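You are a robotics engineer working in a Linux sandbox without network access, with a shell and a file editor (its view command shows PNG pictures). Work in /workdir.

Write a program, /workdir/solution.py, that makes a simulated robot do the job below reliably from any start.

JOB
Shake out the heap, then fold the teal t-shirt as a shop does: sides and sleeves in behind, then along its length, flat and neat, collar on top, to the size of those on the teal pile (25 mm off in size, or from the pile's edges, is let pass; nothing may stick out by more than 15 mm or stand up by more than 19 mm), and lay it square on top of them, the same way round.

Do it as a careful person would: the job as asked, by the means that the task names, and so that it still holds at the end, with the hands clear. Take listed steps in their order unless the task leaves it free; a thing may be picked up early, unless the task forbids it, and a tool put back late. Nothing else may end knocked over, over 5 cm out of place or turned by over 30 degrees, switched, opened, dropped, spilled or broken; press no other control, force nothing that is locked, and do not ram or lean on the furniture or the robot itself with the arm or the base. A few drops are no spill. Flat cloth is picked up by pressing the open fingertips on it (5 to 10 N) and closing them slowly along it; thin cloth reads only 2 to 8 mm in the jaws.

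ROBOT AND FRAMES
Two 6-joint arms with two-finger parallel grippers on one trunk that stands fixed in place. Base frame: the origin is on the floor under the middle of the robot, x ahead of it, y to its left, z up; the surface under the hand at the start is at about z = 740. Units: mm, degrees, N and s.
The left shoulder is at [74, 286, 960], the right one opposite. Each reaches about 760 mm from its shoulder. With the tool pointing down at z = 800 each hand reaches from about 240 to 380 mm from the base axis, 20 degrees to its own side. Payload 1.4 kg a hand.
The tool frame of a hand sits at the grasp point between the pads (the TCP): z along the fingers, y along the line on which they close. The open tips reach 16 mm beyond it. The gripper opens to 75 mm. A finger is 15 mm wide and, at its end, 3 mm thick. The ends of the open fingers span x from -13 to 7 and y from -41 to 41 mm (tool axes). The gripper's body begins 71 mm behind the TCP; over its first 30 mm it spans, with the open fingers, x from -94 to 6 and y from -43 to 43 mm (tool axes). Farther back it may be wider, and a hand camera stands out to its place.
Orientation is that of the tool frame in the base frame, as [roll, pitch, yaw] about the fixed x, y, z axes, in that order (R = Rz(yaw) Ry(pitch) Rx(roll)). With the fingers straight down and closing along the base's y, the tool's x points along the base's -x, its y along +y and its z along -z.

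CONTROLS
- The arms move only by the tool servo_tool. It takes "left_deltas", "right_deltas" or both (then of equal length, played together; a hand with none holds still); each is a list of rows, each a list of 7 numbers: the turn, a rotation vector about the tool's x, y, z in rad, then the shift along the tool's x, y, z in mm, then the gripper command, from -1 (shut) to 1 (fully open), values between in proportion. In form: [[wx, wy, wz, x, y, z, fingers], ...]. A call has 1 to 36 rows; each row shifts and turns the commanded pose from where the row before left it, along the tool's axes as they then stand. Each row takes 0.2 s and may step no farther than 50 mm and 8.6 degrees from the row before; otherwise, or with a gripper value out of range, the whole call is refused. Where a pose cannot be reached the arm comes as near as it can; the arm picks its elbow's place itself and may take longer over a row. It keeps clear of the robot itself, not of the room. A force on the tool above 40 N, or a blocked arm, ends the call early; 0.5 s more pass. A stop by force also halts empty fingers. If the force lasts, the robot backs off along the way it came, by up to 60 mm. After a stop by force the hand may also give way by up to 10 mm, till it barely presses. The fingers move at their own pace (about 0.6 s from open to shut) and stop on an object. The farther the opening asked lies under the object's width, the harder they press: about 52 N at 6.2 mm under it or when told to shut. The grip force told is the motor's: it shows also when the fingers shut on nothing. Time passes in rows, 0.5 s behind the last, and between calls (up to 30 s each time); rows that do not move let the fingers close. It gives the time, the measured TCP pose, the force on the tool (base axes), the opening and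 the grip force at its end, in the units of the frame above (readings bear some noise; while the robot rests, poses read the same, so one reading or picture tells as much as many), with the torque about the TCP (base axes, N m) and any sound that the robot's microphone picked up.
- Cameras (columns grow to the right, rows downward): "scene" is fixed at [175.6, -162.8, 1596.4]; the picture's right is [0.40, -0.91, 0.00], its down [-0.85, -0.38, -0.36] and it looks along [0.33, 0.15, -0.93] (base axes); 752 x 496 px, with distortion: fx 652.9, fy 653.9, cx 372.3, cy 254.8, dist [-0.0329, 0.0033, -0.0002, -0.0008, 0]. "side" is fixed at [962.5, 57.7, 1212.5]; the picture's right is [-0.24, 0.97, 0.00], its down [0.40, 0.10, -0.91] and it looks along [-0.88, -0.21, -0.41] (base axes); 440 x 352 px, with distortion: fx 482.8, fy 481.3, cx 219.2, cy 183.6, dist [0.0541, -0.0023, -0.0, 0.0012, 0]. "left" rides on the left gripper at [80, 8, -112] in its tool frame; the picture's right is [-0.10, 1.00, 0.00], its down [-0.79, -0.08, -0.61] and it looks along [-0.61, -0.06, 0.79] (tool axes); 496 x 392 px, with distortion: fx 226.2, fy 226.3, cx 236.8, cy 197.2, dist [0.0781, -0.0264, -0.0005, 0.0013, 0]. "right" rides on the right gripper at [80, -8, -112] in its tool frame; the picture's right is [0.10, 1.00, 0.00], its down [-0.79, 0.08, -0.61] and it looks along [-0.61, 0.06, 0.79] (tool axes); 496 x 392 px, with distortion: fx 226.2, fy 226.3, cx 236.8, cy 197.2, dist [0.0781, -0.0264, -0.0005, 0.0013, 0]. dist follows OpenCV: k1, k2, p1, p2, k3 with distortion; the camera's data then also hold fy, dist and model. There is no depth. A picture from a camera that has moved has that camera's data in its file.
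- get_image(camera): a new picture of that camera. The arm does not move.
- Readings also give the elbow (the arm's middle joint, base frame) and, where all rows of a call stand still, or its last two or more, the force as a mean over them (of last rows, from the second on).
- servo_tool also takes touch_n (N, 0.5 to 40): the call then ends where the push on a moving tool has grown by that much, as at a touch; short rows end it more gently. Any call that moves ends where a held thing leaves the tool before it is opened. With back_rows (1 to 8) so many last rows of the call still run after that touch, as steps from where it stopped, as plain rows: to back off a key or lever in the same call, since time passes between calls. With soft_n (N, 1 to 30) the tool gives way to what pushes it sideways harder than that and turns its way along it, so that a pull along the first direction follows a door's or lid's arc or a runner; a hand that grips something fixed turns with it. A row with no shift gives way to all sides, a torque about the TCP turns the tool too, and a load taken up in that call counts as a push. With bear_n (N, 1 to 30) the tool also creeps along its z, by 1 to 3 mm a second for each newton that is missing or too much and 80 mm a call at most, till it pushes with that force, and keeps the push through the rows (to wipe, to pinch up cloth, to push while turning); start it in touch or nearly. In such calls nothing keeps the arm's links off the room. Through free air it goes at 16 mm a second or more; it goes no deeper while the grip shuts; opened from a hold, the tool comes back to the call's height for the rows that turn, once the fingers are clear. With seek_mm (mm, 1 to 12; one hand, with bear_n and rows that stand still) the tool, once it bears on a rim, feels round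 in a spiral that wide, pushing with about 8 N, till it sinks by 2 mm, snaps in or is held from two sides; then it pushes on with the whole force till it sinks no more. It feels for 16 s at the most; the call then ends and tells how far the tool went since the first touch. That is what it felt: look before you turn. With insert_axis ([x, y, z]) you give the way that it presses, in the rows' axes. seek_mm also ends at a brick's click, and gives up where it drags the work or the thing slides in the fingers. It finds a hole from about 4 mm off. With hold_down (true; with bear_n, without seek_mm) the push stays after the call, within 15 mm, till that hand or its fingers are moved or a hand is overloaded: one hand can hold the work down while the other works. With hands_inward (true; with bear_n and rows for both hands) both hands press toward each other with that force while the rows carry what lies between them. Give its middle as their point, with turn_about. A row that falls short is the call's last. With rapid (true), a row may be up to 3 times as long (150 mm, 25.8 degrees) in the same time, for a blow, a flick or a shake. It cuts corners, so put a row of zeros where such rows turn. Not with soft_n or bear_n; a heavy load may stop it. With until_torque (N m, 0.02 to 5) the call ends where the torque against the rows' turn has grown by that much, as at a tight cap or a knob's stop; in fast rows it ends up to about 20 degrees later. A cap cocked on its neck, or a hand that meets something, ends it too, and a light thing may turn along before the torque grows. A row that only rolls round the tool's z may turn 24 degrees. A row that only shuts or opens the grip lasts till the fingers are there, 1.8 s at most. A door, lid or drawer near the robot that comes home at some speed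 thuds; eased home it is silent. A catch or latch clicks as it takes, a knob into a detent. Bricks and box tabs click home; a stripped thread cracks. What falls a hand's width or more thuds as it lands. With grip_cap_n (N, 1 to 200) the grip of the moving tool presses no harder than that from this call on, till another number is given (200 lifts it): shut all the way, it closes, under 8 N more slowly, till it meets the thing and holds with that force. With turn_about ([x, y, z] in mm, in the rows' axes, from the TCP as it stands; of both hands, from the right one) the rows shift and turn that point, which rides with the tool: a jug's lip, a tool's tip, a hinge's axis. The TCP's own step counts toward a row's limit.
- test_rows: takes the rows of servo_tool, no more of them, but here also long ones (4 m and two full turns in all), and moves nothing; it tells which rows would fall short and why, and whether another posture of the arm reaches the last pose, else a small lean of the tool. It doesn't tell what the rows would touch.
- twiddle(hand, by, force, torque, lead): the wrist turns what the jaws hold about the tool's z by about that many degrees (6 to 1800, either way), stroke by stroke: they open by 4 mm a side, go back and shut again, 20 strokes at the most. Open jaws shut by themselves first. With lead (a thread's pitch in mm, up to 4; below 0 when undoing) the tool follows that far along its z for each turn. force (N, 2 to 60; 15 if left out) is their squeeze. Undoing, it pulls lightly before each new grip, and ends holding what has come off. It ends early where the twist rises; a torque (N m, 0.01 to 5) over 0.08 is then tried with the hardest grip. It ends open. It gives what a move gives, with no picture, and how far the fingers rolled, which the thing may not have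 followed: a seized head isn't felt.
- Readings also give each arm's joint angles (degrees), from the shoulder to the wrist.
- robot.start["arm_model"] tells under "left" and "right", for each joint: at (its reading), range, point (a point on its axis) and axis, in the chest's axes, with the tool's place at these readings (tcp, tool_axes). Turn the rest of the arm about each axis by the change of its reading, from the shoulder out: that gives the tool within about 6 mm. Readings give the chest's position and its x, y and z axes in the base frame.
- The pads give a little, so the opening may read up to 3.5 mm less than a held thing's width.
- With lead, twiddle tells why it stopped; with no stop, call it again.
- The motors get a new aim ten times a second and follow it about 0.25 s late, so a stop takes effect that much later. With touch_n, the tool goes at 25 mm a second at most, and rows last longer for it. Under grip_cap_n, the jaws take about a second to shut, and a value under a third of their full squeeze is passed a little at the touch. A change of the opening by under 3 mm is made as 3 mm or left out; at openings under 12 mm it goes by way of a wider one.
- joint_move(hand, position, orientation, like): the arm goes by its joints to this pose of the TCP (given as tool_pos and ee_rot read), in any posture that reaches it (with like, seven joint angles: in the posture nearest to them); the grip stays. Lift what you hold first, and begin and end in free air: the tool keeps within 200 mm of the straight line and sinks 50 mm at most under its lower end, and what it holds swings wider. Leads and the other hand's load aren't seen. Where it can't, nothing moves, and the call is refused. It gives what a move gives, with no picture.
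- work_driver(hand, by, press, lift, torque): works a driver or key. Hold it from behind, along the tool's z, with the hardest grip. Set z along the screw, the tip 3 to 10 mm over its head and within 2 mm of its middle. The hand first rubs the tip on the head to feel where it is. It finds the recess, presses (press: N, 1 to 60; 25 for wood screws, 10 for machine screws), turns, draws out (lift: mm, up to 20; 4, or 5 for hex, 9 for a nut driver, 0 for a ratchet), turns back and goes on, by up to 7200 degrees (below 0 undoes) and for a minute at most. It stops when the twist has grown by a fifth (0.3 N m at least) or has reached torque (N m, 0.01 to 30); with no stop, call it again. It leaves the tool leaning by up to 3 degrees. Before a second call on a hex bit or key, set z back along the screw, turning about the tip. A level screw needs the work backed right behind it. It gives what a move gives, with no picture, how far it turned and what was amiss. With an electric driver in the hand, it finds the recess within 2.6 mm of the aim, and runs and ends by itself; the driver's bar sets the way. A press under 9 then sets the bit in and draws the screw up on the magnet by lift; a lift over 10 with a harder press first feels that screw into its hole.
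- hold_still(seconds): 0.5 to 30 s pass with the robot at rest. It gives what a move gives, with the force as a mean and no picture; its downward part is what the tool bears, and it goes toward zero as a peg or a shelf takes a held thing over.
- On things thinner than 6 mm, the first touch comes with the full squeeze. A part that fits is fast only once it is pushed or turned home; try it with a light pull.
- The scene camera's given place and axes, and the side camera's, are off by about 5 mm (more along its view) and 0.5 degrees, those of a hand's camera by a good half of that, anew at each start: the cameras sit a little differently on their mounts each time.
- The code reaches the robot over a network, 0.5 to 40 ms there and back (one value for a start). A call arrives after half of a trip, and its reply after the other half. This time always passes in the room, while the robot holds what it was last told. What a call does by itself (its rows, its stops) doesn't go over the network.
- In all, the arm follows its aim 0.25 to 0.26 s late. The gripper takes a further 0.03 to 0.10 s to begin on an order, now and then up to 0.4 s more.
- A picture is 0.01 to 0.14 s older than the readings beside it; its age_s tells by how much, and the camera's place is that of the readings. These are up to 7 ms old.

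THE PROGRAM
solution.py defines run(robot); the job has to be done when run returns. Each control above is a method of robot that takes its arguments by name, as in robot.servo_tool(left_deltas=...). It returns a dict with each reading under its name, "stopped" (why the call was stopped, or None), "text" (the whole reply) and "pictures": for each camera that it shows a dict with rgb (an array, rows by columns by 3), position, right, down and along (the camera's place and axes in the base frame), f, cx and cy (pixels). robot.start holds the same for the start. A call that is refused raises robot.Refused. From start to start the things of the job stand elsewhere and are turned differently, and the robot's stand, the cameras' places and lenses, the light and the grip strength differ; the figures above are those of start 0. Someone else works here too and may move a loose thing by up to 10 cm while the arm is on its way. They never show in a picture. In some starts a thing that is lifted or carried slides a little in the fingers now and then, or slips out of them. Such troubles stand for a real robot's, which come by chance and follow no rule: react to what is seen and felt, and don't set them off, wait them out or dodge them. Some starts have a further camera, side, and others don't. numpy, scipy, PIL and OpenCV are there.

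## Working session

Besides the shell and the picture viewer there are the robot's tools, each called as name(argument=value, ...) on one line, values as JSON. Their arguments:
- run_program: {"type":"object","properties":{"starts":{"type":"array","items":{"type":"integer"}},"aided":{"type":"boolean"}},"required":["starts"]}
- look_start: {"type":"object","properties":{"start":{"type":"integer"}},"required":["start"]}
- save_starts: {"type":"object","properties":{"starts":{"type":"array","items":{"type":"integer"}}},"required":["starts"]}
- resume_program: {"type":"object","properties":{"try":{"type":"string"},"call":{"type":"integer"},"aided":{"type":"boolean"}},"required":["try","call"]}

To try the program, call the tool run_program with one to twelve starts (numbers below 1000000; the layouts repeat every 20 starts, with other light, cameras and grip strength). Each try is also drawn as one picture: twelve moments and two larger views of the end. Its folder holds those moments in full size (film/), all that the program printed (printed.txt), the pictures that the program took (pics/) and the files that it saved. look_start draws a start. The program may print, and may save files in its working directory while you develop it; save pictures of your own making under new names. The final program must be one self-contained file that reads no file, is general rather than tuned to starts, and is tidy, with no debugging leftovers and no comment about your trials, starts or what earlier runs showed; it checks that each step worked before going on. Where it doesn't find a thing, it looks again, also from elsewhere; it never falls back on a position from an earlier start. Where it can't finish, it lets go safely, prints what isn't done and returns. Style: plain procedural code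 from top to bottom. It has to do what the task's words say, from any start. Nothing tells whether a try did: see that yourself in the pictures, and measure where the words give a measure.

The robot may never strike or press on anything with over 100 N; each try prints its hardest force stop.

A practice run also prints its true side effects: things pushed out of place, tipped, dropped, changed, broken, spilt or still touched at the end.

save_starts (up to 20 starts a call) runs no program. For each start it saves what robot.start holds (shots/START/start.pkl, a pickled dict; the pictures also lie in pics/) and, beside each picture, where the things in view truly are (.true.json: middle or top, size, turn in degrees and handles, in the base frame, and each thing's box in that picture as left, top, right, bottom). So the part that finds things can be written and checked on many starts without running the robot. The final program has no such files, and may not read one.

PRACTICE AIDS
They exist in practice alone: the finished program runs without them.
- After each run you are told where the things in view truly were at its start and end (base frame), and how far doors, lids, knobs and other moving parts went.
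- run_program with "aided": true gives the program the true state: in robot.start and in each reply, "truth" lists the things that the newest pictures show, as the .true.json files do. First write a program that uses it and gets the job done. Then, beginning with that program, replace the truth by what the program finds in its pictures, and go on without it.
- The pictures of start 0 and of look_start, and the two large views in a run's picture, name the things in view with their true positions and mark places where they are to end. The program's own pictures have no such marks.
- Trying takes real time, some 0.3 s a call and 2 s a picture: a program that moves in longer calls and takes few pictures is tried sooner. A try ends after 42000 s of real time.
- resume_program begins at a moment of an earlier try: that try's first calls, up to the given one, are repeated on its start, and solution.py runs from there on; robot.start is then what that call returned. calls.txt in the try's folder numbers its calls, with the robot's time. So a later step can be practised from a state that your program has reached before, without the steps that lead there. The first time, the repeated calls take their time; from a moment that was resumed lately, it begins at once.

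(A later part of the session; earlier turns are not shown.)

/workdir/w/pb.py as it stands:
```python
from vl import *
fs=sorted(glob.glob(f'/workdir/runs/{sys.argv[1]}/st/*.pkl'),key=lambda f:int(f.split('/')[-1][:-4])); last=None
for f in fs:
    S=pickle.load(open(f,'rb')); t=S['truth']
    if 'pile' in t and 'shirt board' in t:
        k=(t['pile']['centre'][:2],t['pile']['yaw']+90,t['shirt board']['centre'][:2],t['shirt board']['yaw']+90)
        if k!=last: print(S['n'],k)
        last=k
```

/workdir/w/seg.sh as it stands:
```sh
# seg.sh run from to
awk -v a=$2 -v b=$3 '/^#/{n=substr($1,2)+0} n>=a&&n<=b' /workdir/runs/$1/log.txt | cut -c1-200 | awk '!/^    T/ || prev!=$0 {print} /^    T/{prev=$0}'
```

```bash
cd /workdir && cat w/parts/a_motion.py w/parts/c_hands.py
```

```text
import re
from contextlib import suppress

import cv2
import numpy as np
from scipy import ndimage
from scipy.optimize import least_squares
from scipy.spatial.transform import Rotation

TABLE_Z = 740.0
HANDS = ("left", "right")
SIDE = {"left": 1.0, "right": -1.0}
UP = np.array([0.0, 0.0, 1.0])

# Joint ranges that are used (turntable, shoulder, elbow, wrist pitch, wrist yaw, roll).
JOINT_LOW = np.array([-100, -80, 27, -84, -80, -115.0])
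JOINT_HIGH = np.array([100, 112, 160, 85, 80, 115.0])
REST = {"left": (-8, -10, 85, 75, 0, 0), "right": (0, -10, 85, 75, 0, 0)}

robot = None
aim = {}        # hand -> [position, rotation, grip], as last commanded
readings = {}   # the newest readings
rolls = dict.fromkeys(HANDS, 0.0)   # how far each hand is rolled about its fingers, camera inward
holding = set()   # the hands that hold cloth
adrift = set()   # the hands whose commanded pose is only roughly known
# How things truly stand against their readings. For a hand: the six joints' offsets (degrees) and the
# arm's shift (mm); then, for every camera, its turn (degrees) and shift (mm) on its mount.
errors = {"left": np.zeros(15), "right": np.zeros(15), "scene": np.zeros(6)}


class Trouble(Exception):
    """A step did not work; the hands let go and the job is looked at anew."""


# ---------------------------------------------------------------- arm geometry

def unit(degrees):
    return np.array([np.cos(np.radians(degrees)), np.sin(np.radians(degrees))])


def bearing(v):
    return np.degrees(np.arctan2(v[1], v[0]))


def wrap(degrees):
    return (degrees + 180) % 360 - 180


def at_height(xy, z):
    return np.array([xy[0], xy[1], z], float)


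def shoulder(hand):
    return np.array([60.0, 300.0 * SIDE[hand], 960.0])


def reach(hand, spot):
    return np.linalg.norm(spot - shoulder(hand)[:2], axis=-1)


def tool_axes(heading, tilt, roll=0):
    """Fingers down, swung up by tilt towards heading; but for a roll, the jaws close level and across it."""
    h, t = np.broadcast_arrays(np.radians(heading), np.radians(tilt))
    z = np.stack([np.sin(t) * np.cos(h), np.sin(t) * np.sin(h), -np.cos(t)], -1)
    y = np.stack([-np.sin(h), np.cos(h), np.zeros(h.shape)], -1)
    return np.stack([np.cross(y, z), y, z], -1) @ Rotation.from_euler("z", roll, degrees=True).as_matrix()


def joints_for(hand, position, axes):
    """Joint angles for one pose, or for a stack of poses."""
    x, z = axes[..., 0], axes[..., 2]
    wrist = position - 166.2 * z - 44.4 * x - shoulder(hand)
    turn = np.arctan2(wrist[..., 1], wrist[..., 0])
    out = np.stack([np.cos(turn), np.sin(turn), np.zeros(turn.shape)], -1)
    yaw = np.arcsin(np.clip((z * np.cross(UP, out)).sum(-1), -1, 1))
    pitch = (np.arctan2((z * out).sum(-1), z[..., 2]) + np.pi / 2) % (2 * np.pi) - np.pi / 2
    r = np.hypot(wrist[..., 0], wrist[..., 1]) - 20 - 74 * np.sin(pitch)
    h = wrist[..., 2] - 74 * np.cos(pitch)
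    bend = np.arccos(np.clip((r * r + h * h - 264 ** 2 - 252.3 ** 2) / (2 * 264 * 252.3), -1, 1))
    lift = np.arctan2(r, h) - np.arctan2(252.3 * np.sin(bend), 264 + 252.3 * np.cos(bend))
    elbow = bend + np.radians(13.76)
    x0 = np.cos(pitch)[..., None] * out - np.sin(pitch)[..., None] * UP
    roll = np.arctan2((x * np.cross(z, x0)).sum(-1), (x * x0).sum(-1))
    return np.degrees(np.stack([turn, lift, elbow, pitch - lift - elbow, yaw, roll], -1))


def pose_for(hand, joints):
    """The pose for one set of joint angles, or for a stack of them."""
    turn, lift, elbow, wrist_pitch, yaw, roll = np.split(np.radians(joints), 6, -1)
    out = np.cos(turn) * (1, 0, 0) + np.sin(turn) * (0, 1, 0)
    pitch = lift + elbow + wrist_pitch
    upper, fore, last, x0 = (np.sin(a) * out + np.cos(a) * UP
                             for a in (lift, lift + elbow - np.radians(13.76), pitch, pitch + np.pi / 2))
    wrist = shoulder(hand) + 20 * out + 264 * upper + 252.3 * fore + 74 * last
    z = np.cos(yaw) * last + np.sin(yaw) * np.cross(UP, out)
    x = np.cos(roll) * x0 + np.sin(roll) * np.cross(z, x0)
    return wrist + 166.2 * z + 44.4 * x, np.stack([x, np.cross(z, x), z], -1)


def arm_shift(hand, error):
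    """The arms are set up so that the joints' offsets do not move a hand that points down straight ahead."""
    ahead = np.array([0, 20, 108, 52, 0, 0.0])
    return error[6:9] + pose_for(hand, ahead)[0] - pose_for(hand, ahead + error[:6])[0]


def true_pose(hand, joints, error=None):
    error = errors[hand] if error is None else error
    position, axes = pose_for(hand, joints + error[:6])
    return position + arm_shift(hand, error), axes


def true_joints(hand, position, axes):
    """The joint readings at which the tool truly has this pose."""
    return joints_for(hand, position - arm_shift(hand, errors[hand]), axes) - errors[hand][:6]


# ---------------------------------------------------------------- moving

def measured(hand):
    return np.array(readings[hand + "_tool_pos"], float)


def adopt_measured(hand, most=np.inf):
    """Takes the measured pose for the commanded one, which has strayed by so many mm at most."""
    stray = measured(hand) - aim[hand][0]
    aim[hand][0] = aim[hand][0] + stray * min(1, most / (np.linalg.norm(stray) + 1e-6))
    aim[hand][1] = Rotation.from_euler("xyz", readings[hand + "_ee_rot"], degrees=True).as_matrix()
    adrift.add(hand)


def play(poses, grip=None):
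    """Runs the hands through their poses, one a row, and checks that they got there."""
    done = 0
    while done < len(next(iter(poses.values()))):
        deltas = {}
        for hand, path in poses.items():
            rows = []
            for position, axes in path[done:done + 36]:
                last_position, last_axes, last_grip = aim[hand]
                aim[hand] = [position, axes, last_grip if grip is None or hand in holding else grip]
                rows.append([*Rotation.from_matrix(last_axes.T @ axes).as_rotvec(),
                             *(last_axes.T @ (position - last_position)), aim[hand][2]])
            deltas[hand + "_deltas"] = np.array(rows, float).tolist()
        steps = np.vstack(list(deltas.values()))
        rapid = bool(np.linalg.norm(steps[:, 3:6], axis=1).max() > 49
                     or np.linalg.norm(steps[:, :3], axis=1).max() > np.radians(8.4))
        reply = robot.servo_tool(rapid=rapid, **deltas)
        readings.update(reply)
        short = re.findall(r"(\w+) hand out of reach\D*(\d+).*?short by (\d+)", reply["text"])
        done += int(short[0][1]) if short else len(rows)   # a row that falls short is the call's last
        for hand, path in poses.items():
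            aim[hand][:2] = path[done - 1]
        missed = max(np.linalg.norm(measured(hand) - aim[hand][0]) for hand in poses)
        for hand, _, distance in short:
            adopt_measured(hand, int(distance))
        if reply["stopped"] or missed > (40 if short else 100):
            for hand in poses:
                adopt_measured(hand)
            raise Trouble(reply["stopped"] or "an arm fell short of its aim")
        for hand in sorted(holding):
            if readings[hand + "_grip_width"] < 0.5:
                holding.discard(hand)
                raise Trouble(f"the {hand} hand has lost the cloth")


def sweep(routes, pace=100, grip=None, rest=0):
    """Moves the hands together through lists of joint angles, at most pace mm a row."""
    current = {hand: joints_for(hand, *aim[hand][:2]) for hand in routes}
    poses = {hand: [] for hand in routes}
    for leg in zip(*routes.values()):
        goal = dict(zip(routes, np.array(leg, float)))
        count = 1
        for hand in routes:
            samples = [pose_for(hand, q) for q in np.linspace(current[hand], goal[hand], 7)]
            for (p0, r0), (p1, r1) in zip(samples, samples[1:]):
                turn = np.degrees(Rotation.from_matrix(r0.T @ r1).magnitude())
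                count = max(count, int(np.ceil(6 * max(np.linalg.norm(p1 - p0) / pace, turn / 20))))
        for hand in routes:
            poses[hand] += [pose_for(hand, q) for q in np.linspace(current[hand], goal[hand], count + 1)[1:]]
        current = goal
    play({hand: path + path[-1:] * rest for hand, path in poses.items()}, grip)


def set_anew(hands):
    """Takes empty hands whose commanded pose has strayed to where they rest, on a way that the robot picks."""
    for hand in sorted(adrift.intersection(hands)):
        position, axes = pose_for(hand, REST[hand])
        readings.update(robot.joint_move(hand=hand, position=position.tolist(),
                                         orientation=Rotation.from_matrix(axes).as_euler("xyz", degrees=True).tolist()))
        aim[hand][:2] = position, axes
        adrift.discard(hand)
        if readings["stopped"]:
            adopt_measured(hand)
            raise Trouble(readings["stopped"])


def go_to_rest(hands, via=None):
    """Takes empty hands to where they rest."""
    sweep({hand: [via[hand], REST[hand]] if via else [REST[hand]] for hand in hands})
    set_anew(hands)
from b_see import *
# ---------------------------------------------------------------- working with the fingertips

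FINGER = 14.0   # from the grasp point to where cloth is held, along the fingers
SLANT = 0.55   # how far off square the board can be pushed
# The hand's camera, body and wrist: where they are on the tool, how far the robot's beam keeps them off, and their girth.
BULKY_PARTS = (((80, 0, -112), (201, 490, 892), 30), ((-44, 0, -100), (252, 540, 1060), 55), ((-44, 0, -166), (0, 0, 0), 55))
SWIVELS, TILTS = np.meshgrid(np.arange(-90, 91, 5.0), np.arange(-51, 124, 3.0), indexing="ij")


def tip_of(hand, read=False):
    """Where the fingertips are told to be, or where they are read to be, corrected."""
    axes = Rotation.from_euler("xyz", readings[hand + "_ee_rot"], degrees=True).as_matrix()
    position, axes = true_pose(hand, joints_for(hand, *((measured(hand), axes) if read else aim[hand][:2])))
    return position + FINGER * axes[:, 2]


def stance(hand):
    """Heading and tilt of the tool, as it is told to be."""
    axes = true_pose(hand, joints_for(hand, *aim[hand][:2]))[1]
    heading = wrap(bearing(axes[:, :2] @ unit(90 + rolls[hand] * SIDE[hand])) - 90)
    return heading, np.degrees(np.arctan2(axes[:2, 2] @ unit(heading), -axes[2, 2]))


def clear_of_shelf(place, girth):
    """Furniture may stand a hand's width beyond the table's left end."""
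    return local(place, world["table"])[..., 1] < TABLE_SIZE[1] / 2 + 60 - girth


def options(hand, tip, heading, firmness=1.0, lean=0, roll=0, finger=FINGER):
    """Joint angles and awkwardness of every stance that puts the fingertips here; inf where none does."""
    axes = tool_axes(heading + SWIVELS, TILTS, -roll * SIDE[hand])
    joints = true_joints(hand, tip - finger * axes[..., 2], axes)
    room = np.minimum(joints - JOINT_LOW, JOINT_HIGH - joints)
    clear = room.min(-1) > 0
    for corner, gap in (((100, 0, -112), 22), ((-94, 0, -71), 18), ((0, 50, -75), -8), ((0, -50, -75), -8)):
        place = at_height(tip, max(tip[2], TABLE_Z + 6)) + axes @ np.subtract(corner, (0, 0, finger))
        clear &= place[..., 2] > gap + np.where(inside(place[..., :2], world["pile"], PILE_SIZE, -12), PILE_Z, TABLE_Z)
    tool, axes = pose_for(hand, joints)
    clear &= reach(hand, (tool - axes @ (44.4, 0, 166.2))[..., :2]) > 80   # the wrist keeps off the turntable's axis
    elbow = shoulder(hand)[:2] + np.moveaxis((20 + 324 * unit(joints[..., 1])[1]) * unit(joints[..., 0]), 0, -1)
    clear &= clear_of_shelf(elbow, 50)
    for part, keep_out, girth in BULKY_PARTS:
        place = tool + axes @ part
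        clear &= (np.abs(place) > keep_out).any(-1) & clear_of_shelf(place[..., :2], girth)
        clear &= np.linalg.norm(place - shoulder(hand), axis=-1) > 76 + girth
    cost = firmness * (SWIVELS / 20) ** 2 + ((TILTS - lean) / (12 if lean else 50)) ** 2
    cost += (np.maximum(0, 10 - room) ** 2).sum(-1) / 60
    return joints, np.where(clear, cost, np.inf)


def awkwardness(hand, tip, heading=0.0, firmness=1.0, lean=0, roll=0):
    return options(hand, tip, heading, firmness, lean, roll)[1].min()


def postures(hand, tips, turns, firmness, start=None):
    """The smoothest and least awkward joint angles along a path of the fingertips; a turn is heading, lean and roll."""
    def change(swivel, tilt):
        return ((SWIVELS - swivel) / 5) ** 2 + ((TILTS - tilt) / 6) ** 2

    totals, choices = [], []
    total = np.zeros(SWIVELS.shape) if start is None else change(start[0] - turns[0][0], start[1])
    steps = -np.add.outer(np.arange(-3, 4) ** 2, (np.arange(-6, 7) / 2) ** 2)
    for tip, (heading, lean, roll) in zip(tips, turns):
        joints, cost = options(hand, tip, heading, firmness, lean, roll)
        total = ndimage.grey_erosion(total, structure=steps, mode="nearest") + cost
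        if not np.isfinite(total.min()):
            raise Trouble(f"the {hand} hand cannot reach {np.round(tip)}")
        totals.append(total)
        choices.append(joints)
    path, onward = [], 0
    for total, joints in zip(totals[::-1], choices[::-1]):
        best = np.unravel_index((total + onward).argmin(), total.shape)
        onward = change(SWIVELS[best], TILTS[best])
        path.append(joints[best])
    return path[::-1]


def carry(paths, headings=None, pace=45, firmness=1.0, lean=0, rolled=()):
    """Moves the fingertips together along lines of points, turning evenly to the given headings and rolls."""
    rolled = rolls | dict(zip(HANDS, rolled))
    corners = {hand: np.array([tip_of(hand), *path], float) for hand, path in paths.items()}
    legs = np.max([np.linalg.norm(np.diff(points, axis=0), axis=1) for points in corners.values()], axis=0)
    turn = max(abs(heading - stance(hand)[0]) for hand, heading in headings.items()) if headings else 0
    counts = np.ceil(np.maximum(legs / pace, turn / 8 * legs / (legs.sum() + 1e-6))).clip(1).astype(int)
    routes = {}
    for hand, points in corners.items():
        tips = np.vstack([np.linspace(a, b, count + 1)[1:] for a, b, count in zip(points, points[1:], counts)])
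        heading, tilt = stance(hand)
        turns = np.linspace((heading, tilt if lean else 0, rolls[hand]),
                            (headings[hand] if headings else heading, lean, rolled[hand]), len(tips) + 1)
        routes[hand] = postures(hand, tips, turns[1:], firmness, (heading, tilt))
    rolls.update(rolled)
    sweep(routes, 140)


def shift(moves, grip=None, rows=1):
    """Small moves of the hands that leave their turn as it is."""
    play({hand: [(aim[hand][0] + np.array(move) * k / rows, aim[hand][1]) for k in range(1, rows + 1)]
          for hand, move in moves.items()}, grip)


def ease_off(hands):
    """Takes the push off hands that press on the table, so that they do not spring aside when they rise."""
    shift({hand: measured(hand) - aim[hand][0] for hand in hands}, rows=2)


def retire(hands):
    """Takes empty hands up and back to where they rest."""
    go_to_rest(hands, {hand: joints_for(hand, *aim[hand][:2]) - (0, 25 * (aim[hand][0][2] < 1000), 0, 0, 0, 0) for hand in hands})


def peek(hand, spot, offsets=(-90, 90)):
    """Pictures of the table before and behind a spot, by the camera of an empty hand."""
    pictures = []
    for offset in offsets:
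        joints, cost = options(hand, at_height(np.add(spot, (offset, 0)), TABLE_Z), 0, 3, finger=320)
        sweep({hand: [joints[np.unravel_index(cost.argmin(), cost.shape)]]}, grip=-1, rest=1)
        pictures.append(take_picture(hand))
    return pictures


def hover(spots, headings, grip, firmness, lean=0, roll=0, height=18):
    """Brings open hands from above to just over their spots."""
    routes = {}
    for hand, spot in spots.items():
        tips = [at_height(spot, TABLE_Z + height + above) for above in (112, 52, 0)]
        routes[hand] = postures(hand, tips, [(headings[hand], lean, roll)] * 3, firmness)
        rolls[hand] = roll
    sweep({hand: route[:2] for hand, route in routes.items()}, grip=grip)
    sweep({hand: route[2:] for hand, route in routes.items()}, pace=30)


def give(hand, spot):
    """How far the soft arm gives way, outward and upward, for each newton that it presses on the table."""
    return at_height(0.55 * unit(bearing(spot - shoulder(hand)[:2])), 1) * reach(hand, spot) ** 2 / 100000


def press(spots, level, force=8):
    """Lowers the fingertips onto their spots till they bear on a top at this level with about this force."""
    unloaded, paths = {}, {}
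    for hand, spot in spots.items():
        unloaded[hand] = readings[hand + "_contact_force"][2]
        touch = aim[hand][0] + at_height(0.7 * (spot - tip_of(hand, read=True)[:2]).clip(-10, 10), level - 4 - tip_of(hand)[2])
        paths[hand] = [(place, aim[hand][1]) for place in ((aim[hand][0] + touch) / 2, touch,
                                                           *(touch - np.outer((0.3, 0.65), force * give(hand, spot))))]
    play(paths)
    excess = {hand: np.clip(readings[hand + "_contact_force"][2] - unloaded[hand] - force, -4, 6) for hand in spots}
    if max(map(abs, excess.values())) > 2:
        shift({hand: excess[hand] * give(hand, spot) for hand, spot in spots.items()})


def pinch(spots, headings, opening=0.4, firmness=1.0, lean=0, least=(1.0, 1.0, 1.0), deeper=(0, 0), level=TABLE_Z):
    """Presses the open fingertips on the cloth and shuts them across the heading.

    Each try has to leave at least so many mm in the jaws; the next one is wider, and deeper in the cloth."""
    hover(spots, headings, opening, firmness, lean, height=18 if level == TABLE_Z else level - TABLE_Z + 45)
    for enough in least:
        try:
            press(spots, level)
        except Trouble:   # a hard first touch has stopped the hands
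            press(spots, level)
        shift(dict.fromkeys(spots, (0, 0, 0)), grip=-1)
        holding.update(hand for hand in spots if readings[hand + "_grip_width"] > enough)
        spots = {hand: spot + deeper for hand, spot in spots.items() if hand not in holding}
        if not spots:
            return
        opening += 0.1
        shift(dict.fromkeys(spots, (0, 0, 0)), grip=opening)
        shift({hand: (0, 0, level + 35 - tip_of(hand)[2]) for hand in spots}, rows=3)
        shift({hand: at_height(spot - tip_of(hand)[:2], 0) for hand, spot in spots.items()})
    raise Trouble("the fingers did not pick up the cloth")


def let_go(hands):
    """Opens the hands and draws them up."""
    holding.difference_update(hands)
    shift({hand: (0, 0, 0) for hand in hands}, grip=0.1)
    carry({hand: [at_height(tip_of(hand), max(tip_of(hand)[2] + 30, TABLE_Z + 200))] for hand in hands}, pace=40, firmness=0.3)


def gap():
    return np.linalg.norm(tip_of("left", read=True) - tip_of("right", read=True))


def pull_taut():
    """Moves the hands apart till the cloth between them holds them back; gives its length."""
    across = tip_of("left") - tip_of("right")
    across /= np.linalg.norm(across)
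    while gap() < 860:
        strain = np.linalg.norm(tip_of("left") - tip_of("right")) - gap()
        if strain > 30:
            return gap()
        carry({hand: [tip_of(hand) + (50 - strain) / 2 * SIDE[hand] * across] for hand in HANDS}, firmness=0.3)
    raise Trouble("the hands do not hold the same cloth")


def shake(hands, stroke, times=2):
    carry({hand: [tip_of(hand) + np.array(stroke) * out for out in (1, 1, 0, 0) * times] for hand in hands},
          pace=140, firmness=0.3)


def slide(hand, spot, poses, heading, opening):
    """Slides cloth through poses under the fingertips; the spot and the heading are in its own frame."""
    hover({hand: placed(spot, poses[0])}, {hand: poses[0][2] + heading}, opening, 3, height=35)
    carry({hand: [at_height(placed(spot, poses[0]), TABLE_Z - 7)]}, pace=15, firmness=3)
    spot = local(tip_of(hand, read=True)[:2], poses[0])
    carry({hand: [at_height(placed(spot, pose), TABLE_Z - 7) for pose in poses[1:]]}, {hand: poses[-1][2] + heading}, 32, 3)
    shift({hand: at_height(placed(spot, poses[-1]) - tip_of(hand, read=True)[:2], 0)})
    ease_off([hand])
    carry({hand: [tip_of(hand) + z * UP for z in (50, 180)]})
    retire([hand])


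def moved(pose, step):
    """A pose shifted along its own axes."""
    return np.array([*placed(step, pose), pose[2]])


def pivoted(pose, pivot, turn):
    """A pose swung about one of its own points till it has this turn."""
    return moved(np.array([*placed(pivot, pose), turn]), np.negative(pivot))


def push_lines(board, goal):
    """Where a fingertip may start, meet the board's long edge and end, to push it to the goal and turn it on the way."""
    ahead, aside = local(goal[:2], board)
    if abs(aside) < 20 < abs(ahead):   # lengthwise it can only be moved in a zigzag
        ahead, aside = ahead / 2, np.copysign(ahead / 2 / SLANT, -200 - board[1])
    side, turn = np.sign(aside), np.clip(np.radians(goal[2] - board[2]) / abs(aside), -0.0022, 0.0022)
    way = np.array([np.clip(ahead / abs(aside) + side * turn * BOARD_SIZE[1] / 2, -SLANT, SLANT), side])
    contact = -way * (BOARD_SIZE[1] / 2 + 3) + (BOARD_SIZE[1] / 2 * turn * aside / np.expm1(abs(aside) / 215), 0)
    overhang = max(0, (-side * local(placed(PILE_SIDES, world["pile"]), board)[:, 1]).max() - BOARD_SIZE[1] / 2)
    for nearer in range(0, 201, 20):
        yield side, *placed(contact - (nearer, 0) + np.outer([-16 - overhang, 0, min(abs(aside) + 16, 260 - nearer)], way), board)


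def skim(hand, start, end, heading, lean):
    """Moves the fingertips along a line just over the table: lower they would jam on it, higher ride over the board."""
    length, way, pile = np.linalg.norm(end - start), unit(bearing(end - start)), world["pile"]
    z, height, unloaded = TABLE_Z - 3, np.inf, readings[hand + "_contact_force"][2]
    for gone in np.unique(np.minimum((0, 8, 18, 32, 55, 85, 120, 160, 205, 255, length), length)):
        world["pile"] = pile + at_height(way * max(gone - 16, 0), 0)
        carry({hand: [at_height(start + way * gone, z)]}, {hand: heading}, 15, 5, lean)
        before, height = height, tip_of(hand, read=True)[2]
        print("skim", gone, height, z, np.array(stance(hand)))
        if height > min(max(before + 4, TABLE_Z + 8.5), TABLE_Z + 22):
            raise Trouble("the fingertips have got onto the board")
        pressed = (readings[hand + "_contact_force"][2] - unloaded - 2) * give(hand, tip_of(hand)[:2])[2]
        z += np.clip(TABLE_Z + 4 - height, -6, 3) + np.clip(pressed, 0, 5)


def push_board(board, goal):
    """One push with shut fingers; where it can, the hand leans away from the pile."""
    for side, start, contact, end in push_lines(board, goal):
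        hand = "left" if start[1] + end[1] > -150 else "right"
        back = 8 * unit(bearing(start - end))
        points = (*np.linspace(start + back / 2, contact, 6), end)
        for heading, lean, roll, most in ((board[2] + 90 * side, 20, -90 * side * SIDE[hand], 3), (board[2], 0, 0, 8)):
            if all(awkwardness(hand, at_height(point, TABLE_Z - 3), heading, 5, lean, roll) < most for point in points):
                hover({hand: start}, {hand: heading}, -1, 5, lean, roll)
                with suppress(Trouble):   # the next push makes up for one that ends early
                    skim(hand, start, end, heading, lean)
                shift({hand: measured(hand) - aim[hand][0] + at_height(back, 8)}, rows=2)
                carry({hand: [at_height(tip_of(hand)[:2] - back, TABLE_Z + 190)]}, firmness=3, lean=lean)
                retire([hand])
                return
    raise Trouble("the board's edge is out of reach")


def move_board(goal, good=lambda pose: False):
    """Pushes the board towards a goal till it is seen in a good place."""
    for _ in range(12):
        if good(world["board"]) or np.abs(local(goal[:2], world["board"])).max() <= 20:
            return
        print('board', world["board"], 'goal', goal)
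        push_board(world["board"], goal)
        find_board(look())
    raise Trouble("the board would not slide to its place")
```

```bash
cd /workdir && cat w/parts/b_see.py; cat w/devrun.py; cat w/head.txt
```

```text
from a_motion import *
# ---------------------------------------------------------------- outlines on the table

TABLE_SIZE = (800.0, 1400.0)
BOARD_SIZE = (392.0, 322.0)
PILE_SIZE = (372.0, 286.0)
PILE_SIDES = np.array([(130, 143), (-180, 143), (-180, -143), (130, -143)], float)   # its straight edges
PILE_Z = TABLE_Z + 47
# Landmarks: their size, the layer of a picture that shows their edge, its height and its least step.
TABLE = {"table": (TABLE_SIZE, "light", TABLE_Z, 0.12)}
BOARD = {"board": (BOARD_SIZE, "wood", TABLE_Z + 5, 0.35)}

# The map of the table top: cell size, and the place of every cell.
CELL = 2.5
MAP_ORIGIN = np.array([50.0, -1000.0])
MAP_XY = MAP_ORIGIN + CELL * np.moveaxis(np.mgrid[:440, :640], 0, -1)


def rectangle(length, width):
    return np.array([(-1, -1), (1, -1), (1, 1), (-1, 1), (-1, -1)]) * (length / 2, width / 2)


def turned(points, degrees):
    c, s = unit(degrees)
    return np.asarray(points, float) @ np.array([[c, s], [-s, c]])


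def placed(points, pose):
    """From a thing's own frame to the base frame; pose is x, y and turn."""
    return turned(points, pose[2]) + pose[:2]


def local(points, pose):
    return turned(np.asarray(points, float) - pose[:2], -pose[2])


def inside(points, pose, size, margin=0):
    return (np.abs(local(points, pose)) < np.array(size) / 2 - margin).all(-1)


def beads(corners, spacing):
    """Points along a counter-clockwise line of corners, and their outward normals."""
    points, normals = [], []
    for a, b in zip(corners[:-1], corners[1:]):
        length = np.linalg.norm(b - a)
        count = max(1, round(length / spacing))
        points += [a + (b - a) * (k + 0.5) / count for k in range(count)]
        normals += [turned((b - a) / length, -90)] * count
    return np.array(points), np.array(normals)


def on_map(field, points):
    cells = (np.asarray(points, float) - MAP_ORIGIN) / CELL
    return ndimage.map_coordinates(np.asarray(field, np.float32), np.moveaxis(cells, -1, 0).reshape(2, -1),
                                   order=1).reshape(cells.shape[:-1])


def slopes_of(field, band):
    """The field's gradient on a map of half the size, smoothed over band mm; nan counts as no slope."""
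    slopes = np.gradient(cv2.GaussianBlur(np.asarray(field, np.float32), (5, 5), 1)[::2, ::2])
    return np.array([cv2.GaussianBlur(np.nan_to_num(slope), (0, 0), band / CELL / 2) for slope in slopes])


def best_poses(slopes, points, normals, turns):
    """For each turn, the place where a field falls off most across the outline; best first."""
    shape = (384, 480)
    spectra = np.fft.rfft2(slopes, shape)
    found = []
    for turn in turns:
        cells = np.round(turned(points, turn) / (2 * CELL)).astype(int) % shape
        kernel = np.zeros((2, *shape), np.float32)
        np.add.at(kernel, (slice(None), *cells.T), -turned(normals, turn).T)
        score = np.fft.irfft2((spectra * np.fft.rfft2(kernel).conj()).sum(0), shape)
        score = score[:slopes.shape[1], :slopes.shape[2]]
        cell = np.unravel_index(score.argmax(), score.shape)
        found.append((score[cell], np.array([*(MAP_ORIGIN + 2 * CELL * np.array(cell)), turn])))
    return [pose for _, pose in sorted(found, key=lambda item: -item[0])]


def edge_offsets(value_at, points, normals, reach, least, most=np.inf):
    """How far along each normal the value falls most steeply, down to most under its peak; nan where it does not."""
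    steps = np.arange(-reach - 4, reach + 4.01, 1.0)
    values = value_at(points[:, None] + normals[:, None] * steps[:, None])
    values = np.maximum(values, np.fmax.reduce(values, axis=1, keepdims=True) - most)
    falls = ndimage.gaussian_filter1d(values[:, :-8] - values[:, 8:], 1.5, axis=1)
    best = np.nan_to_num(falls).argmax(1)
    sure = (falls[np.arange(len(best)), best] > least) & (best > 0) & (best < falls.shape[1] - 1)
    return np.where(sure, steps[best + 4], np.nan)


def settle(field, points, normals, pose, reaches=(25, 12, 8)):
    """Draws an outline onto the field's edge; gives the pose and what is left at each point."""
    def offsets(reach):
        return edge_offsets(lambda p: on_map(field, p), placed(points, pose), turned(normals, pose[2]), reach, 0.3)

    pose = np.array(pose, float)
    for reach in reaches:
        off = offsets(reach)
        sure = np.isfinite(off)
        if sure.sum() < 5:
            break
        across = turned(normals[sure], pose[2])
        goal = placed(points[sure], pose) + across * off[sure, None]
        pose = pose + least_squares(
            lambda step: np.r_[((placed(points[sure], pose + step) - goal) * across).sum(1), 0.05 * step],
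            np.zeros(3), loss="cauchy", f_scale=reach / 3).x
    return pose, offsets(30)


# ---------------------------------------------------------------- seeing

# Two postures of both arms; their four pictures cover the part of the table that is in reach.
VIEWS = ({"left": (2, 25, 79, 71, -43, -100), "right": (52, -2, 91, 74, -28, -106)},
         {"left": (-55, 3, 69, 79, 37, 110), "right": (-16, 24, 60, 82, -24, -110)})
# Lower views, like the stances of the work, that serve to calibrate the arms: left x, y, heading, tilt.
NEAR_VIEWS = ((300, 300, 0, 0), (600, 300, 0, 30), (300, 200, 60, 0), (350, 330, -70, 0))
# What the shut gripper hides of its own camera's picture, in focal lengths from the centre.
GRIPPER_SHADOW = np.array([(-0.08, -0.22), (0.08, -0.22), (0.38, 0.22), (0.44, 0.41), (0.86, 0.45),
                           (0.86, 1.5), (-0.86, 1.5), (-0.86, 0.45), (-0.44, 0.41), (-0.38, 0.22)])
BEAM = (160.0, 440.0, 900.0)   # how far the robot's own beam reaches ahead, sideways and up

# How large each part of a camera's error is likely to be.
HAND_SPREAD = np.array([0.5, 0.5, 0.5, 3.5, 1.5, 3.5, 2.5, 2.5, 2.5, 0.3, 0.3, 0.3, 2, 2, 2.5])
SPREAD = {"left": HAND_SPREAD, "right": HAND_SPREAD, "scene": np.array([0.35, 0.35, 0.35, 3.5, 3.5, 3.5])}

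world = dict.fromkeys(("table", "board", "pile"), np.zeros(3))   # the poses of things, as last seen


def prepare(picture, camera, joints=None):
    """Adds to a picture its brightness, tealness and woodness, and how far each pixel is from its rims."""
    rgb = picture["rgb"].astype(np.float32)
    clear = np.ones(rgb.shape[:2], np.uint8)
    if camera in HANDS:
        shadow = GRIPPER_SHADOW * picture["f"] + (picture["cx"], picture["cy"])
        cv2.fillPoly(clear, [shadow.round().astype(np.int32)], 0)
    bright, spread = rgb.mean(2), np.ptp(rgb, axis=2)
    plain = (clear > 0) & (spread < 0.35 * bright)
    white = np.median(rgb[plain & (bright >= np.percentile(bright[plain], 60))], axis=0)
    red, green, blue = np.moveaxis(cv2.GaussianBlur(rgb / white, (0, 0), 0.6), -1, 0)
    light = np.log((red + green + blue) / 3 + 0.05)
    teal = np.clip((np.minimum(green, 1.15 * blue) - red) / (green + red + 0.08) / 0.27, 0, 1)
    return {**picture, "camera": camera, "joints": joints,
            "colour": np.dstack([red, green, blue]),
            "light": light, "teal": teal,
            "cloth": np.where((teal < 0.4) & (light < -1.1), np.float32("nan"), teal),
            "wood": np.clip((red - blue) / (red + blue + 0.15) / 0.27, 0, 1),
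            "clear": cv2.distanceTransform(np.pad(clear, 1), cv2.DIST_L2, 3)[1:-1, 1:-1]}


def eye(picture, error=None):
    """True place and axes of the camera that took a picture."""
    camera = picture["camera"]
    error = errors[camera] if error is None else error
    place, axes = np.array(picture["position"]), np.array([picture["right"], picture["down"], picture["along"]]).T
    if camera in HANDS:
        read_tool, read_axes = pose_for(camera, picture["joints"])
        true_tool, true_axes = true_pose(camera, picture["joints"], error)
        turn = true_axes @ read_axes.T
        place, axes = true_tool + turn @ (place - read_tool), turn @ axes
    return place + axes @ error[-3:], axes @ cv2.Rodrigues(np.radians(error[-6:-3]))[0]


def in_picture(picture, layer, points, z, error=None):
    """A layer of the picture at points of a level plane; nan where these are not in view."""
    place, axes = eye(picture, error)
    rays = (points - place[:2]) @ axes[:2] + (z - place[2]) * axes[2]
    x, y = np.moveaxis(np.clip(rays[..., :2] / np.maximum(rays[..., 2:], 1), -1.4, 1.4), -1, 0)
    k1, k2, p1, p2, k3 = picture["dist"]
    r2 = x * x + y * y
    scale = 1 + k1 * r2 + k2 * r2 ** 2 + k3 * r2 ** 3
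    u = (picture["f"] * (x * scale + 2 * p1 * x * y + p2 * (r2 + 2 * x * x)) + picture["cx"]).astype(np.float32)
    v = (picture["fy"] * (y * scale + p1 * (r2 + 2 * y * y) + 2 * p2 * x * y) + picture["cy"]).astype(np.float32)
    passing = place[:2] + (points - place[:2]) * (place[2] - BEAM[2]) / (place[2] - z)
    hidden = (np.minimum(passing, points)[..., 0] < BEAM[0]) & (np.abs(passing[..., 1]) < BEAM[1])
    values = cv2.remap(picture[layer], u, v, cv2.INTER_LINEAR)
    values[hidden | (r2 > 1.95) | (cv2.remap(picture["clear"], u, v, cv2.INTER_LINEAR) < 2)] = np.nan
    return values


def chart(pictures, layer, z, past_pile=False):
    """Maps a layer at height z, each cell mostly from the picture that sees it best; nan where none does."""
    total, weights = 0, 0
    for picture in pictures:
        place, _ = eye(picture)
        slant = np.linalg.norm(MAP_XY - place[:2], axis=-1) / (place[2] - z)
        margin = np.nan_to_num(in_picture(picture, "clear", MAP_XY, z))
        values = in_picture(picture, layer, MAP_XY, z)
        weight = np.minimum(margin / 15, 1) ** 2 / (0.4 + slant ** 2) ** 4
        if past_pile:
            for height in (z, PILE_Z):
                passing = place[:2] + (MAP_XY - place[:2]) * (place[2] - height) / (place[2] - z)
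                weight *= ~inside(passing, world["board"], BOARD_SIZE, -5)
        weight = (weight[..., None] if values.ndim == 3 else weight) * np.isfinite(values)
        total, weights = total + weight * np.nan_to_num(values), weights + weight
    return (total / np.where(weights > 1e-8, weights, np.nan)).astype(np.float32)


def sightings(picture, landmarks, reach):
    """Rays to where a picture shows the landmarks' edges, with the points of the edges that they belong to."""
    place, axes = eye(picture)
    for name, (size, layer, z, least) in landmarks.items():
        points, normals = beads(rectangle(*size), 12)
        where, across = placed(points, world[name]), turned(normals, world[name][2])
        most = 0.3 if name == "table" and reach > 15 else np.inf   # beyond the table there are stronger edges
        off = edge_offsets(lambda p: in_picture(picture, layer, p, z), where, across, reach, least, most)
        rays = np.c_[where + across * off[:, None], np.full(len(off), z)] - place
        pixel = np.maximum((rays ** 2).sum(1) / (place[2] - z) / 230, 1.2)
        shaded = (normals[:, 0] > 0.5) & (name == "table")   # the wall's shadow blurs the far edge
        sure = pixel < 9
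        yield name, z, rays[sure] @ axes, points[sure], normals[sure], (pixel + 12 * shaded)[sure]


def align(pictures, landmarks, reaches, cameras=()):
    """Adjusts the landmarks' poses, and these cameras' errors, till all pictures agree on the landmarks' edges.

    Gives the number of sightings that then agree."""
    unknowns = {**{camera: errors[camera] for camera in cameras}, **{name: world[name] for name in landmarks}}
    state = np.concatenate(list(unknowns.values()))
    cuts = np.cumsum([len(value) for value in unknowns.values()])[:-1]
    prior = np.diag(np.concatenate([SPREAD[camera] ** -2 for camera in cameras] + [np.zeros(3 * len(landmarks))]))

    def misfit(values):
        trial, terms = dict(zip(unknowns, np.split(values, cuts))), []
        for picture, edges in zip(pictures, seen):
            place, axes = eye(picture, trial.get(picture["camera"]))
            for name, z, rays, points, normals, pixel in edges:
                rays = rays @ axes.T
                hits = place[:2] + rays[:, :2] * (z - place[2]) / rays[:, 2:]
                terms.append(((local(hits, trial[name]) - points) * normals).sum(1) / pixel)
        return np.concatenate(terms)

    for reach in reaches:
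        seen = [list(sightings(picture, landmarks, reach)) for picture in pictures]
        off = misfit(state)
        slopes = np.array([misfit(state + nudge) - off for nudge in 0.01 * np.eye(len(state))]).T / 0.01
        step = np.zeros(len(state))
        for tolerance in np.geomspace(reach / 3, max(0.5, reach / 12), 12):
            weighted = slopes.T * 0.3 / tolerance ** 2 / (1 + ((off + slopes @ step) / tolerance) ** 2)
            step = -np.linalg.solve(weighted @ slopes + prior + 1e-3 * np.eye(len(state)),
                                    weighted @ off + prior @ state)
        state = state + step
        for name, value in zip(unknowns, np.split(state, cuts)):
            (errors if name in errors else world)[name] = value
    return np.sum(np.abs(misfit(state)) < 1)


def best_wrist(pictures, landmarks):
    """Tries all likely offsets of a wrist and gives those that show the landmarks' edges best."""
    trials = np.mgrid[-9:9.1:1, -4:4.1:1, -10:10.1:1.25].reshape(3, -1).T @ np.eye(3, len(HAND_SPREAD), 3)
    oddness = ((trials / HAND_SPREAD) ** 2).sum(1)
    trials, score = trials[oddness < 10], -oddness[oddness < 10] / 4
    for name, (size, layer, z, least) in landmarks.items():
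        points, normals = beads(rectangle(*size), 25)
        where, across = placed(points, world[name]), turned(normals, world[name][2])
        line = where[:, None] + across[:, None] * np.array([-35, -12, 12])[:, None]
        for index, trial in enumerate(trials):
            for picture in pictures:
                deep, inside, outside = in_picture(picture, layer, line, z, trial).T
                score[index] += np.nansum(np.clip((inside - outside) / least, 0, 2) * (deep > outside))
    return trials[score.argmax()]


def calibrate(high, low, nudge):
    """Finds the table, the board, and how the arms and cameras truly stand; gives the share of the edges that agree."""
    errors.update({camera: 0 * error for camera, error in errors.items()})
    slopes = sum(slopes_of(in_picture(picture, "light", MAP_XY, TABLE_Z), 20) for picture in high)
    world["table"] = best_poses(slopes, *beads(rectangle(*TABLE_SIZE), 20), range(-30, 31, 2))[0] + nudge
    align(high, TABLE, (80, 60, 40, 20), errors)
    slopes = sum(slopes_of(in_picture(picture, "teal", MAP_XY, PILE_Z), 15) for picture in high)
    world["board"] = best_poses(slopes, *beads(rectangle(*PILE_SIZE), 10), range(-44, 45, 2))[0]
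    align(high, TABLE | BOARD, (35, 20), errors)
    for hand in HANDS:
        errors[hand] = best_wrist([picture for picture in high if picture["camera"] == hand], TABLE | BOARD)
    agreeing = align(high + low, TABLE | BOARD, (30, 25, 20, 12, 8, 6, 6), errors)
    return agreeing / sum(len(edge[2]) for picture in high + low for edge in sightings(picture, TABLE | BOARD, 30))


def find_board(pictures):
    """Finds the board, and the pile that lies loose on it: its top is what is teal in all pictures."""
    wood = np.where(inside(MAP_XY, world["table"], TABLE_SIZE, -40), chart(pictures, "wood", TABLE_Z + 5), np.nan)
    world["board"] = best_poses(slopes_of(wood, 5), *beads(rectangle(*BOARD_SIZE), 10), range(-44, 45, 2))[0]
    align(pictures, BOARD, (15, 8, 6))
    top = np.fmin.reduce([in_picture(picture, "teal", MAP_XY, PILE_Z - 9) for picture in pictures])
    world["pile"], _ = settle(top, *beads(PILE_SIDES, 8), world["board"], (70, 40, 20, 10))


def take_picture(camera):
    joints = joints_for(camera, *aim[camera][:2]) if camera in HANDS else None
    return prepare(robot.get_image(camera=camera)["pictures"][camera], camera, joints)


def look(hands=HANDS):
    """Pictures of the table from above, by the cameras of these empty hands."""
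    pictures = []
    for view in VIEWS:
        sweep({hand: [view[hand]] for hand in hands}, grip=-1, rest=1)
        pictures += [take_picture(hand) for hand in hands]
    go_to_rest(hands)
    return pictures


def find_bearings():
    """Looks from above and from nearby, and calibrates by what is seen."""
    high, low = [take_picture("scene")] + look(), []
    for x, y, heading, tilt in NEAR_VIEWS:
        sweep({hand: [joints_for(hand, np.array([x, y * SIDE[hand], 940.0]), tool_axes(heading * SIDE[hand], tilt))]
               for hand in HANDS}, rest=1)
        low += [take_picture(hand) for hand in HANDS]
    go_to_rest(HANDS)
    nudges = ((0, 0, 0), (35, 0, 0), (-35, 0, 0), (0, 35, 0), (0, -35, 0))
    if not any(calibrate(high, low, nudge) > 0.83 for nudge in nudges):
        raise Trouble("the table and the pile are not seen clearly")
    find_board(high[1:])
import sys,os,pickle,time,traceback,glob
sys.path.insert(0,'/workdir/w'); sys.path.insert(0,'/workdir/w/parts')
import numpy as np, devlog, importlib
import a_motion as c
np.set_printoptions(precision=1,suppress=True,linewidth=200,legacy='1.25')
MODS=[importlib.import_module(os.path.basename(f)[:-3]) for f in sorted(glob.glob('/workdir/w/parts/?_*.py'))]
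def setall(name,v):
    for m in MODS:
        if hasattr(m,name): setattr(m,name,v)
from b_see import *
KEEP=('rgb','position','right','down','along','f','fy','cx','cy','dist','camera','joints')
R=None
def begin(r,resume=None,move=True):
    global R
    MODS[2].devrun=MODS[3].devrun=sys.modules[__name__]; devlog.quiet(); R=devlog.Tap(r,c); setall('robot',R); readings.update(r.start)
    os.makedirs('st',exist_ok=True); R.hook=lambda:dump(f'st/{R.n}.pkl')
    look0=MODS[1].look
    def look(*a,**k):
        P=look0(*a,**k)
        pickle.dump(([{k:p[k] for k in KEEP} for p in P],dict(world),dict(errors),dict(R.truth)),open(f'look_{R.n:03d}.pkl','wb'))
        print('LOOK',R.n); R.T(); return P
    setall('look',look)
    peek0=MODS[2].peek
    def peek(*a,**k):
        P=peek0(*a,**k)
        pickle.dump(([{k:p[k] for k in KEEP} for p in P],dict(world),dict(errors),dict(R.truth)),open(f'look_{R.n:03d}.pkl','wb'))
        print('PEEK',R.n); R.T(); return P
    setall('peek',peek)
    cal0=MODS[1].calibrate
    def calibrate(high,low,nudge):
        pickle.dump(([{k:p[k] for k in KEEP} for p in high],[{k:p[k] for k in KEEP} for p in low],dict(R.truth)),open('cal.pkl','wb')); s=cal0(high,low,nudge); print('CALSHARE',s)
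        b=R.truth.get('shirt board'); print('CAL',world,errors,b and world['board']-[*b['centre'][:2],b['yaw']+90]); return s
    setall('calibrate',calibrate)
    if resume:
        S=pickle.load(open(resume,'rb')); aim.update(S['aim']); world.update(S['world']); errors.update(S['errors']); holding.update(S['holding']); rolls.update(S.get('rolls',{})); R.n=S['n']; R.truth.update(S['truth']); readings.update(S['readings'])
    if resume or not move: return R
    for h in HANDS: aim[h]=[measured(h),None,-1.0]; adopt_measured(h)
    go_to_rest(HANDS,{h:joints_for(h,at_height(aim[h][0],max(aim[h][0][2],1000)),aim[h][1]) for h in HANDS})
    return R
def mark(tag):
    print('MARK',tag,R.n,time.strftime('%H:%M:%S')); R.T(); b=R.truth.get('shirt board')
    if b: print('    board',b['centre'],b['yaw']+90,world.get('board'))
    dump(f'st/{R.n}.pkl'); sys.stdout.flush()
def dump(f):
    pickle.dump(dict(aim=aim,world=world,errors=errors,holding=holding,rolls=rolls,n=R.n,truth=R.truth,readings={k:v for k,v in readings.items() if k not in('pictures','truth')}),open(f,'wb'))
def snap(cams=('side',)):
    for cam in cams:
        try: cv2.imwrite(f'snap_{R.n+1:03d}_{cam}.png',R.get_image(camera=cam)['pictures'][cam]['rgb'][...,::-1])
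        except R.Refused: pass
def keep(P):
    pickle.dump(([{k:p[k] for k in KEEP} for p in P],dict(world),dict(errors),dict(R.truth)),open(f'look_{R.n:03d}.pkl','wb')); print('PEEK',R.n); R.T()
def scan(c,hand='left',base=740,xs=(-110,0,110),ys=(-70,70)):
    ch=MODS[2]; P=[]
    for i,y in enumerate(ys):
        for x in xs[::1-2*(i%2)]:
            j,cost=ch.options(hand,np.array([c[0]+x+30,c[1]+y,base+150.]),0,3,lean=-20)
            sweep({hand:[j[np.unravel_index(cost.argmin(),cost.shape)]]},grip=-1,rest=1); P.append(take_picture(hand))
    ch.retire([hand]); keep(P)
def judge():
    t,p=R.truth.get('teal t-shirt'),R.truth.get('pile')
    if not t: return
    pose=np.array([*p['centre'][:2],p['yaw']+90]); f=lambda q:np.r_[local(q[:2],pose),q[2]-787].round().astype(int).tolist()
    print('JUDGE corners',[f(q) for q in t['corners']],'neck',f(t['neck']),'middle',f(t['centre']),'top',t['top_z']-787,'own',[f(q) for q in t['own_corners']],'pile in board',local(pose[:2],world['board']),pose[2]-world['board'][2])
def profile():
    ch=MODS[2]; P=[]
    try:
        for dx,dy,hd in ((-150,260,-55),(20,290,-85)):
            routes={}
            for h in HANDS:
                tip=at_height(placed((dx,dy*SIDE[h]),world['pile']),815)
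                routes[h]=ch.postures(h,[tip+(0,0,120),tip],[(hd*SIDE[h],50,0)]*2,0.5)
            sweep(routes,grip=1,rest=1); P+=[take_picture(h) for h in HANDS]
    except Trouble as e: print('profile',e)
    ch.retire(HANDS); keep(P); snap(('side','scene'))
"""Shakes out a heaped t-shirt, folds it as a shop does and lays it on the pile.

The cameras first find the table and the pile, and by them how the soft arms truly stand. The pile's board is slid
aside. The shirt is shaken and regripped till it hangs by its shoulders, laid on its face with one side folded in, and
the other side is turned over. The chest is rolled over the hem. The board is brought before the folded shirt, which
is drawn up onto the pile and patted flat, and then the board is slid back to where it stood.
"""
```

```bash
cd /workdir/w && python3 pb.py 091 | tail -60; cd .. && sh w/seg.sh 091_start254 380 412 | cut -c1-260 | head -90
```

```text
#380 3r 463.5s 8R  |l 334,260,1113 e0,-2,2 F1,0,-0 w0.0 |r 337,-304,1113 e-0,-4,2 F-1,0,-0 w0.0
LOOK 380
    T [[889, 100, 747], [870, 3, 745], [884, 86, 753], [820, 42, 745]] neck [930, 53, 745] open 0.27 top 784.0
follow [619.7  42.    3.7] [620.   41.8   3.7] 1.0
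#381 8r 466.0s 7R  |l 639,206,849 e1,-3,7 F-3,-1,1 w44.5 |r 660,-122,849 e4,-4,8 F-7,0,2 w45.4
#382 3r 466.9s 2  |l 637,206,795 e-1,-3,4 F-4,-0,2 w44.5 |r 659,-121,794 e3,-3,5 F-4,0,2 w45.4
#383 3r 468.1s 3  |l 640,206,773 e2,-2,20 F-6,-1,4 w44.5 |r 661,-120,770 e5,-2,18 F-5,-1,4 w45.4
#384 10r 469.8s 5  |l 644,190,774 e3,9,3 F0,2,1 w44.5 |r 659,-95,771 e2,-5,3 F2,-0,-0 w45.4
#387 23r 471.2s 4  |l 646,156,775 e-1,3,4 F-4,0,2 w44.5 |r 662,-67,777 e4,-5,9 F-4,-0,2 w45.4
#390 35r 473.0s 1  |l 648,156,777 e1,2,6 F-2,1,1 w8.0 |r 662,-66,776 e4,-5,8 F0,0,-0 w5.4
grips {'left': array([ 35.2, 110. , 744. ]), 'right': array([  37.6, -112.9,  742.3])}
#391 36r 474.6s 5  |l 631,168,832 e1,-3,-7 F4,-1,-2 w8.3 |r 646,-81,827 e-1,2,-9 F5,2,-2 w5.4
    T [[858, 102, 747], [837, 4, 745], [852, 88, 752], [786, 45, 745]] neck [899, 54, 745] open 0.25 top 837.0
#394 69r 477.6s 11  |l 397,162,866 e1,-2,-1 F1,-1,-3 w8.0 |r 394,-90,856 e2,-3,-4 F2,-0,-1 w5.4
    T [[620, 79, 747], [592, -19, 759], [609, 66, 760], [556, 23, 778]] neck [656, 34, 742] open 0.25 top 873.0
#397 56r 479.7s 6  |l 282,157,876 e6,-4,6 F4,1,-2 w8.0 |r 276,-79,869 e4,2,3 F2,1,-1 w5.1
    T [[511, 81, 795], [478, -16, 792], [498, 68, 802], [436, 27, 792]] neck [582, 41, 767] open 0.27 top 889.0
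#400 35r 481.1s 4  |l 241,154,829 e9,-5,9 F0,1,1 w8.0 |r 235,-73,824 e8,5,7 F-0,-2,2 w5.1
    T [[483, 82, 795], [450, -16, 792], [469, 69, 800], [407, 27, 792]] neck [550, 43, 769] open 0.28 top 846.0
#403 23r 482.2s 1  |r 232,-75,823 e5,3,6 F0,-2,0 w30.1
#404 39r 483.9s 6  |r 232,-146,864 e-3,-1,-2 F-0,1,-1 w30.1
    T [[482, 82, 794], [450, -16, 791], [468, 69, 800], [407, 27, 791]] neck [550, 43, 769] open 0.28 top 846.0
#407 20r 485.0s 1  |r 233,-146,865 e-3,-1,-2 F-0,1,-1 w0.0
#408 35r 486.5s 5  |r 237,-59,811 e5,2,6 F-1,-2,4 w0.0
#411 20r 487.6s 1  |l 240,155,828 e8,-4,7 F0,0,0 w29.8
#412 39r 489.4s 6  |l 240,223,869 e-1,-1,-1 F-2,-1,-2 w29.8
```

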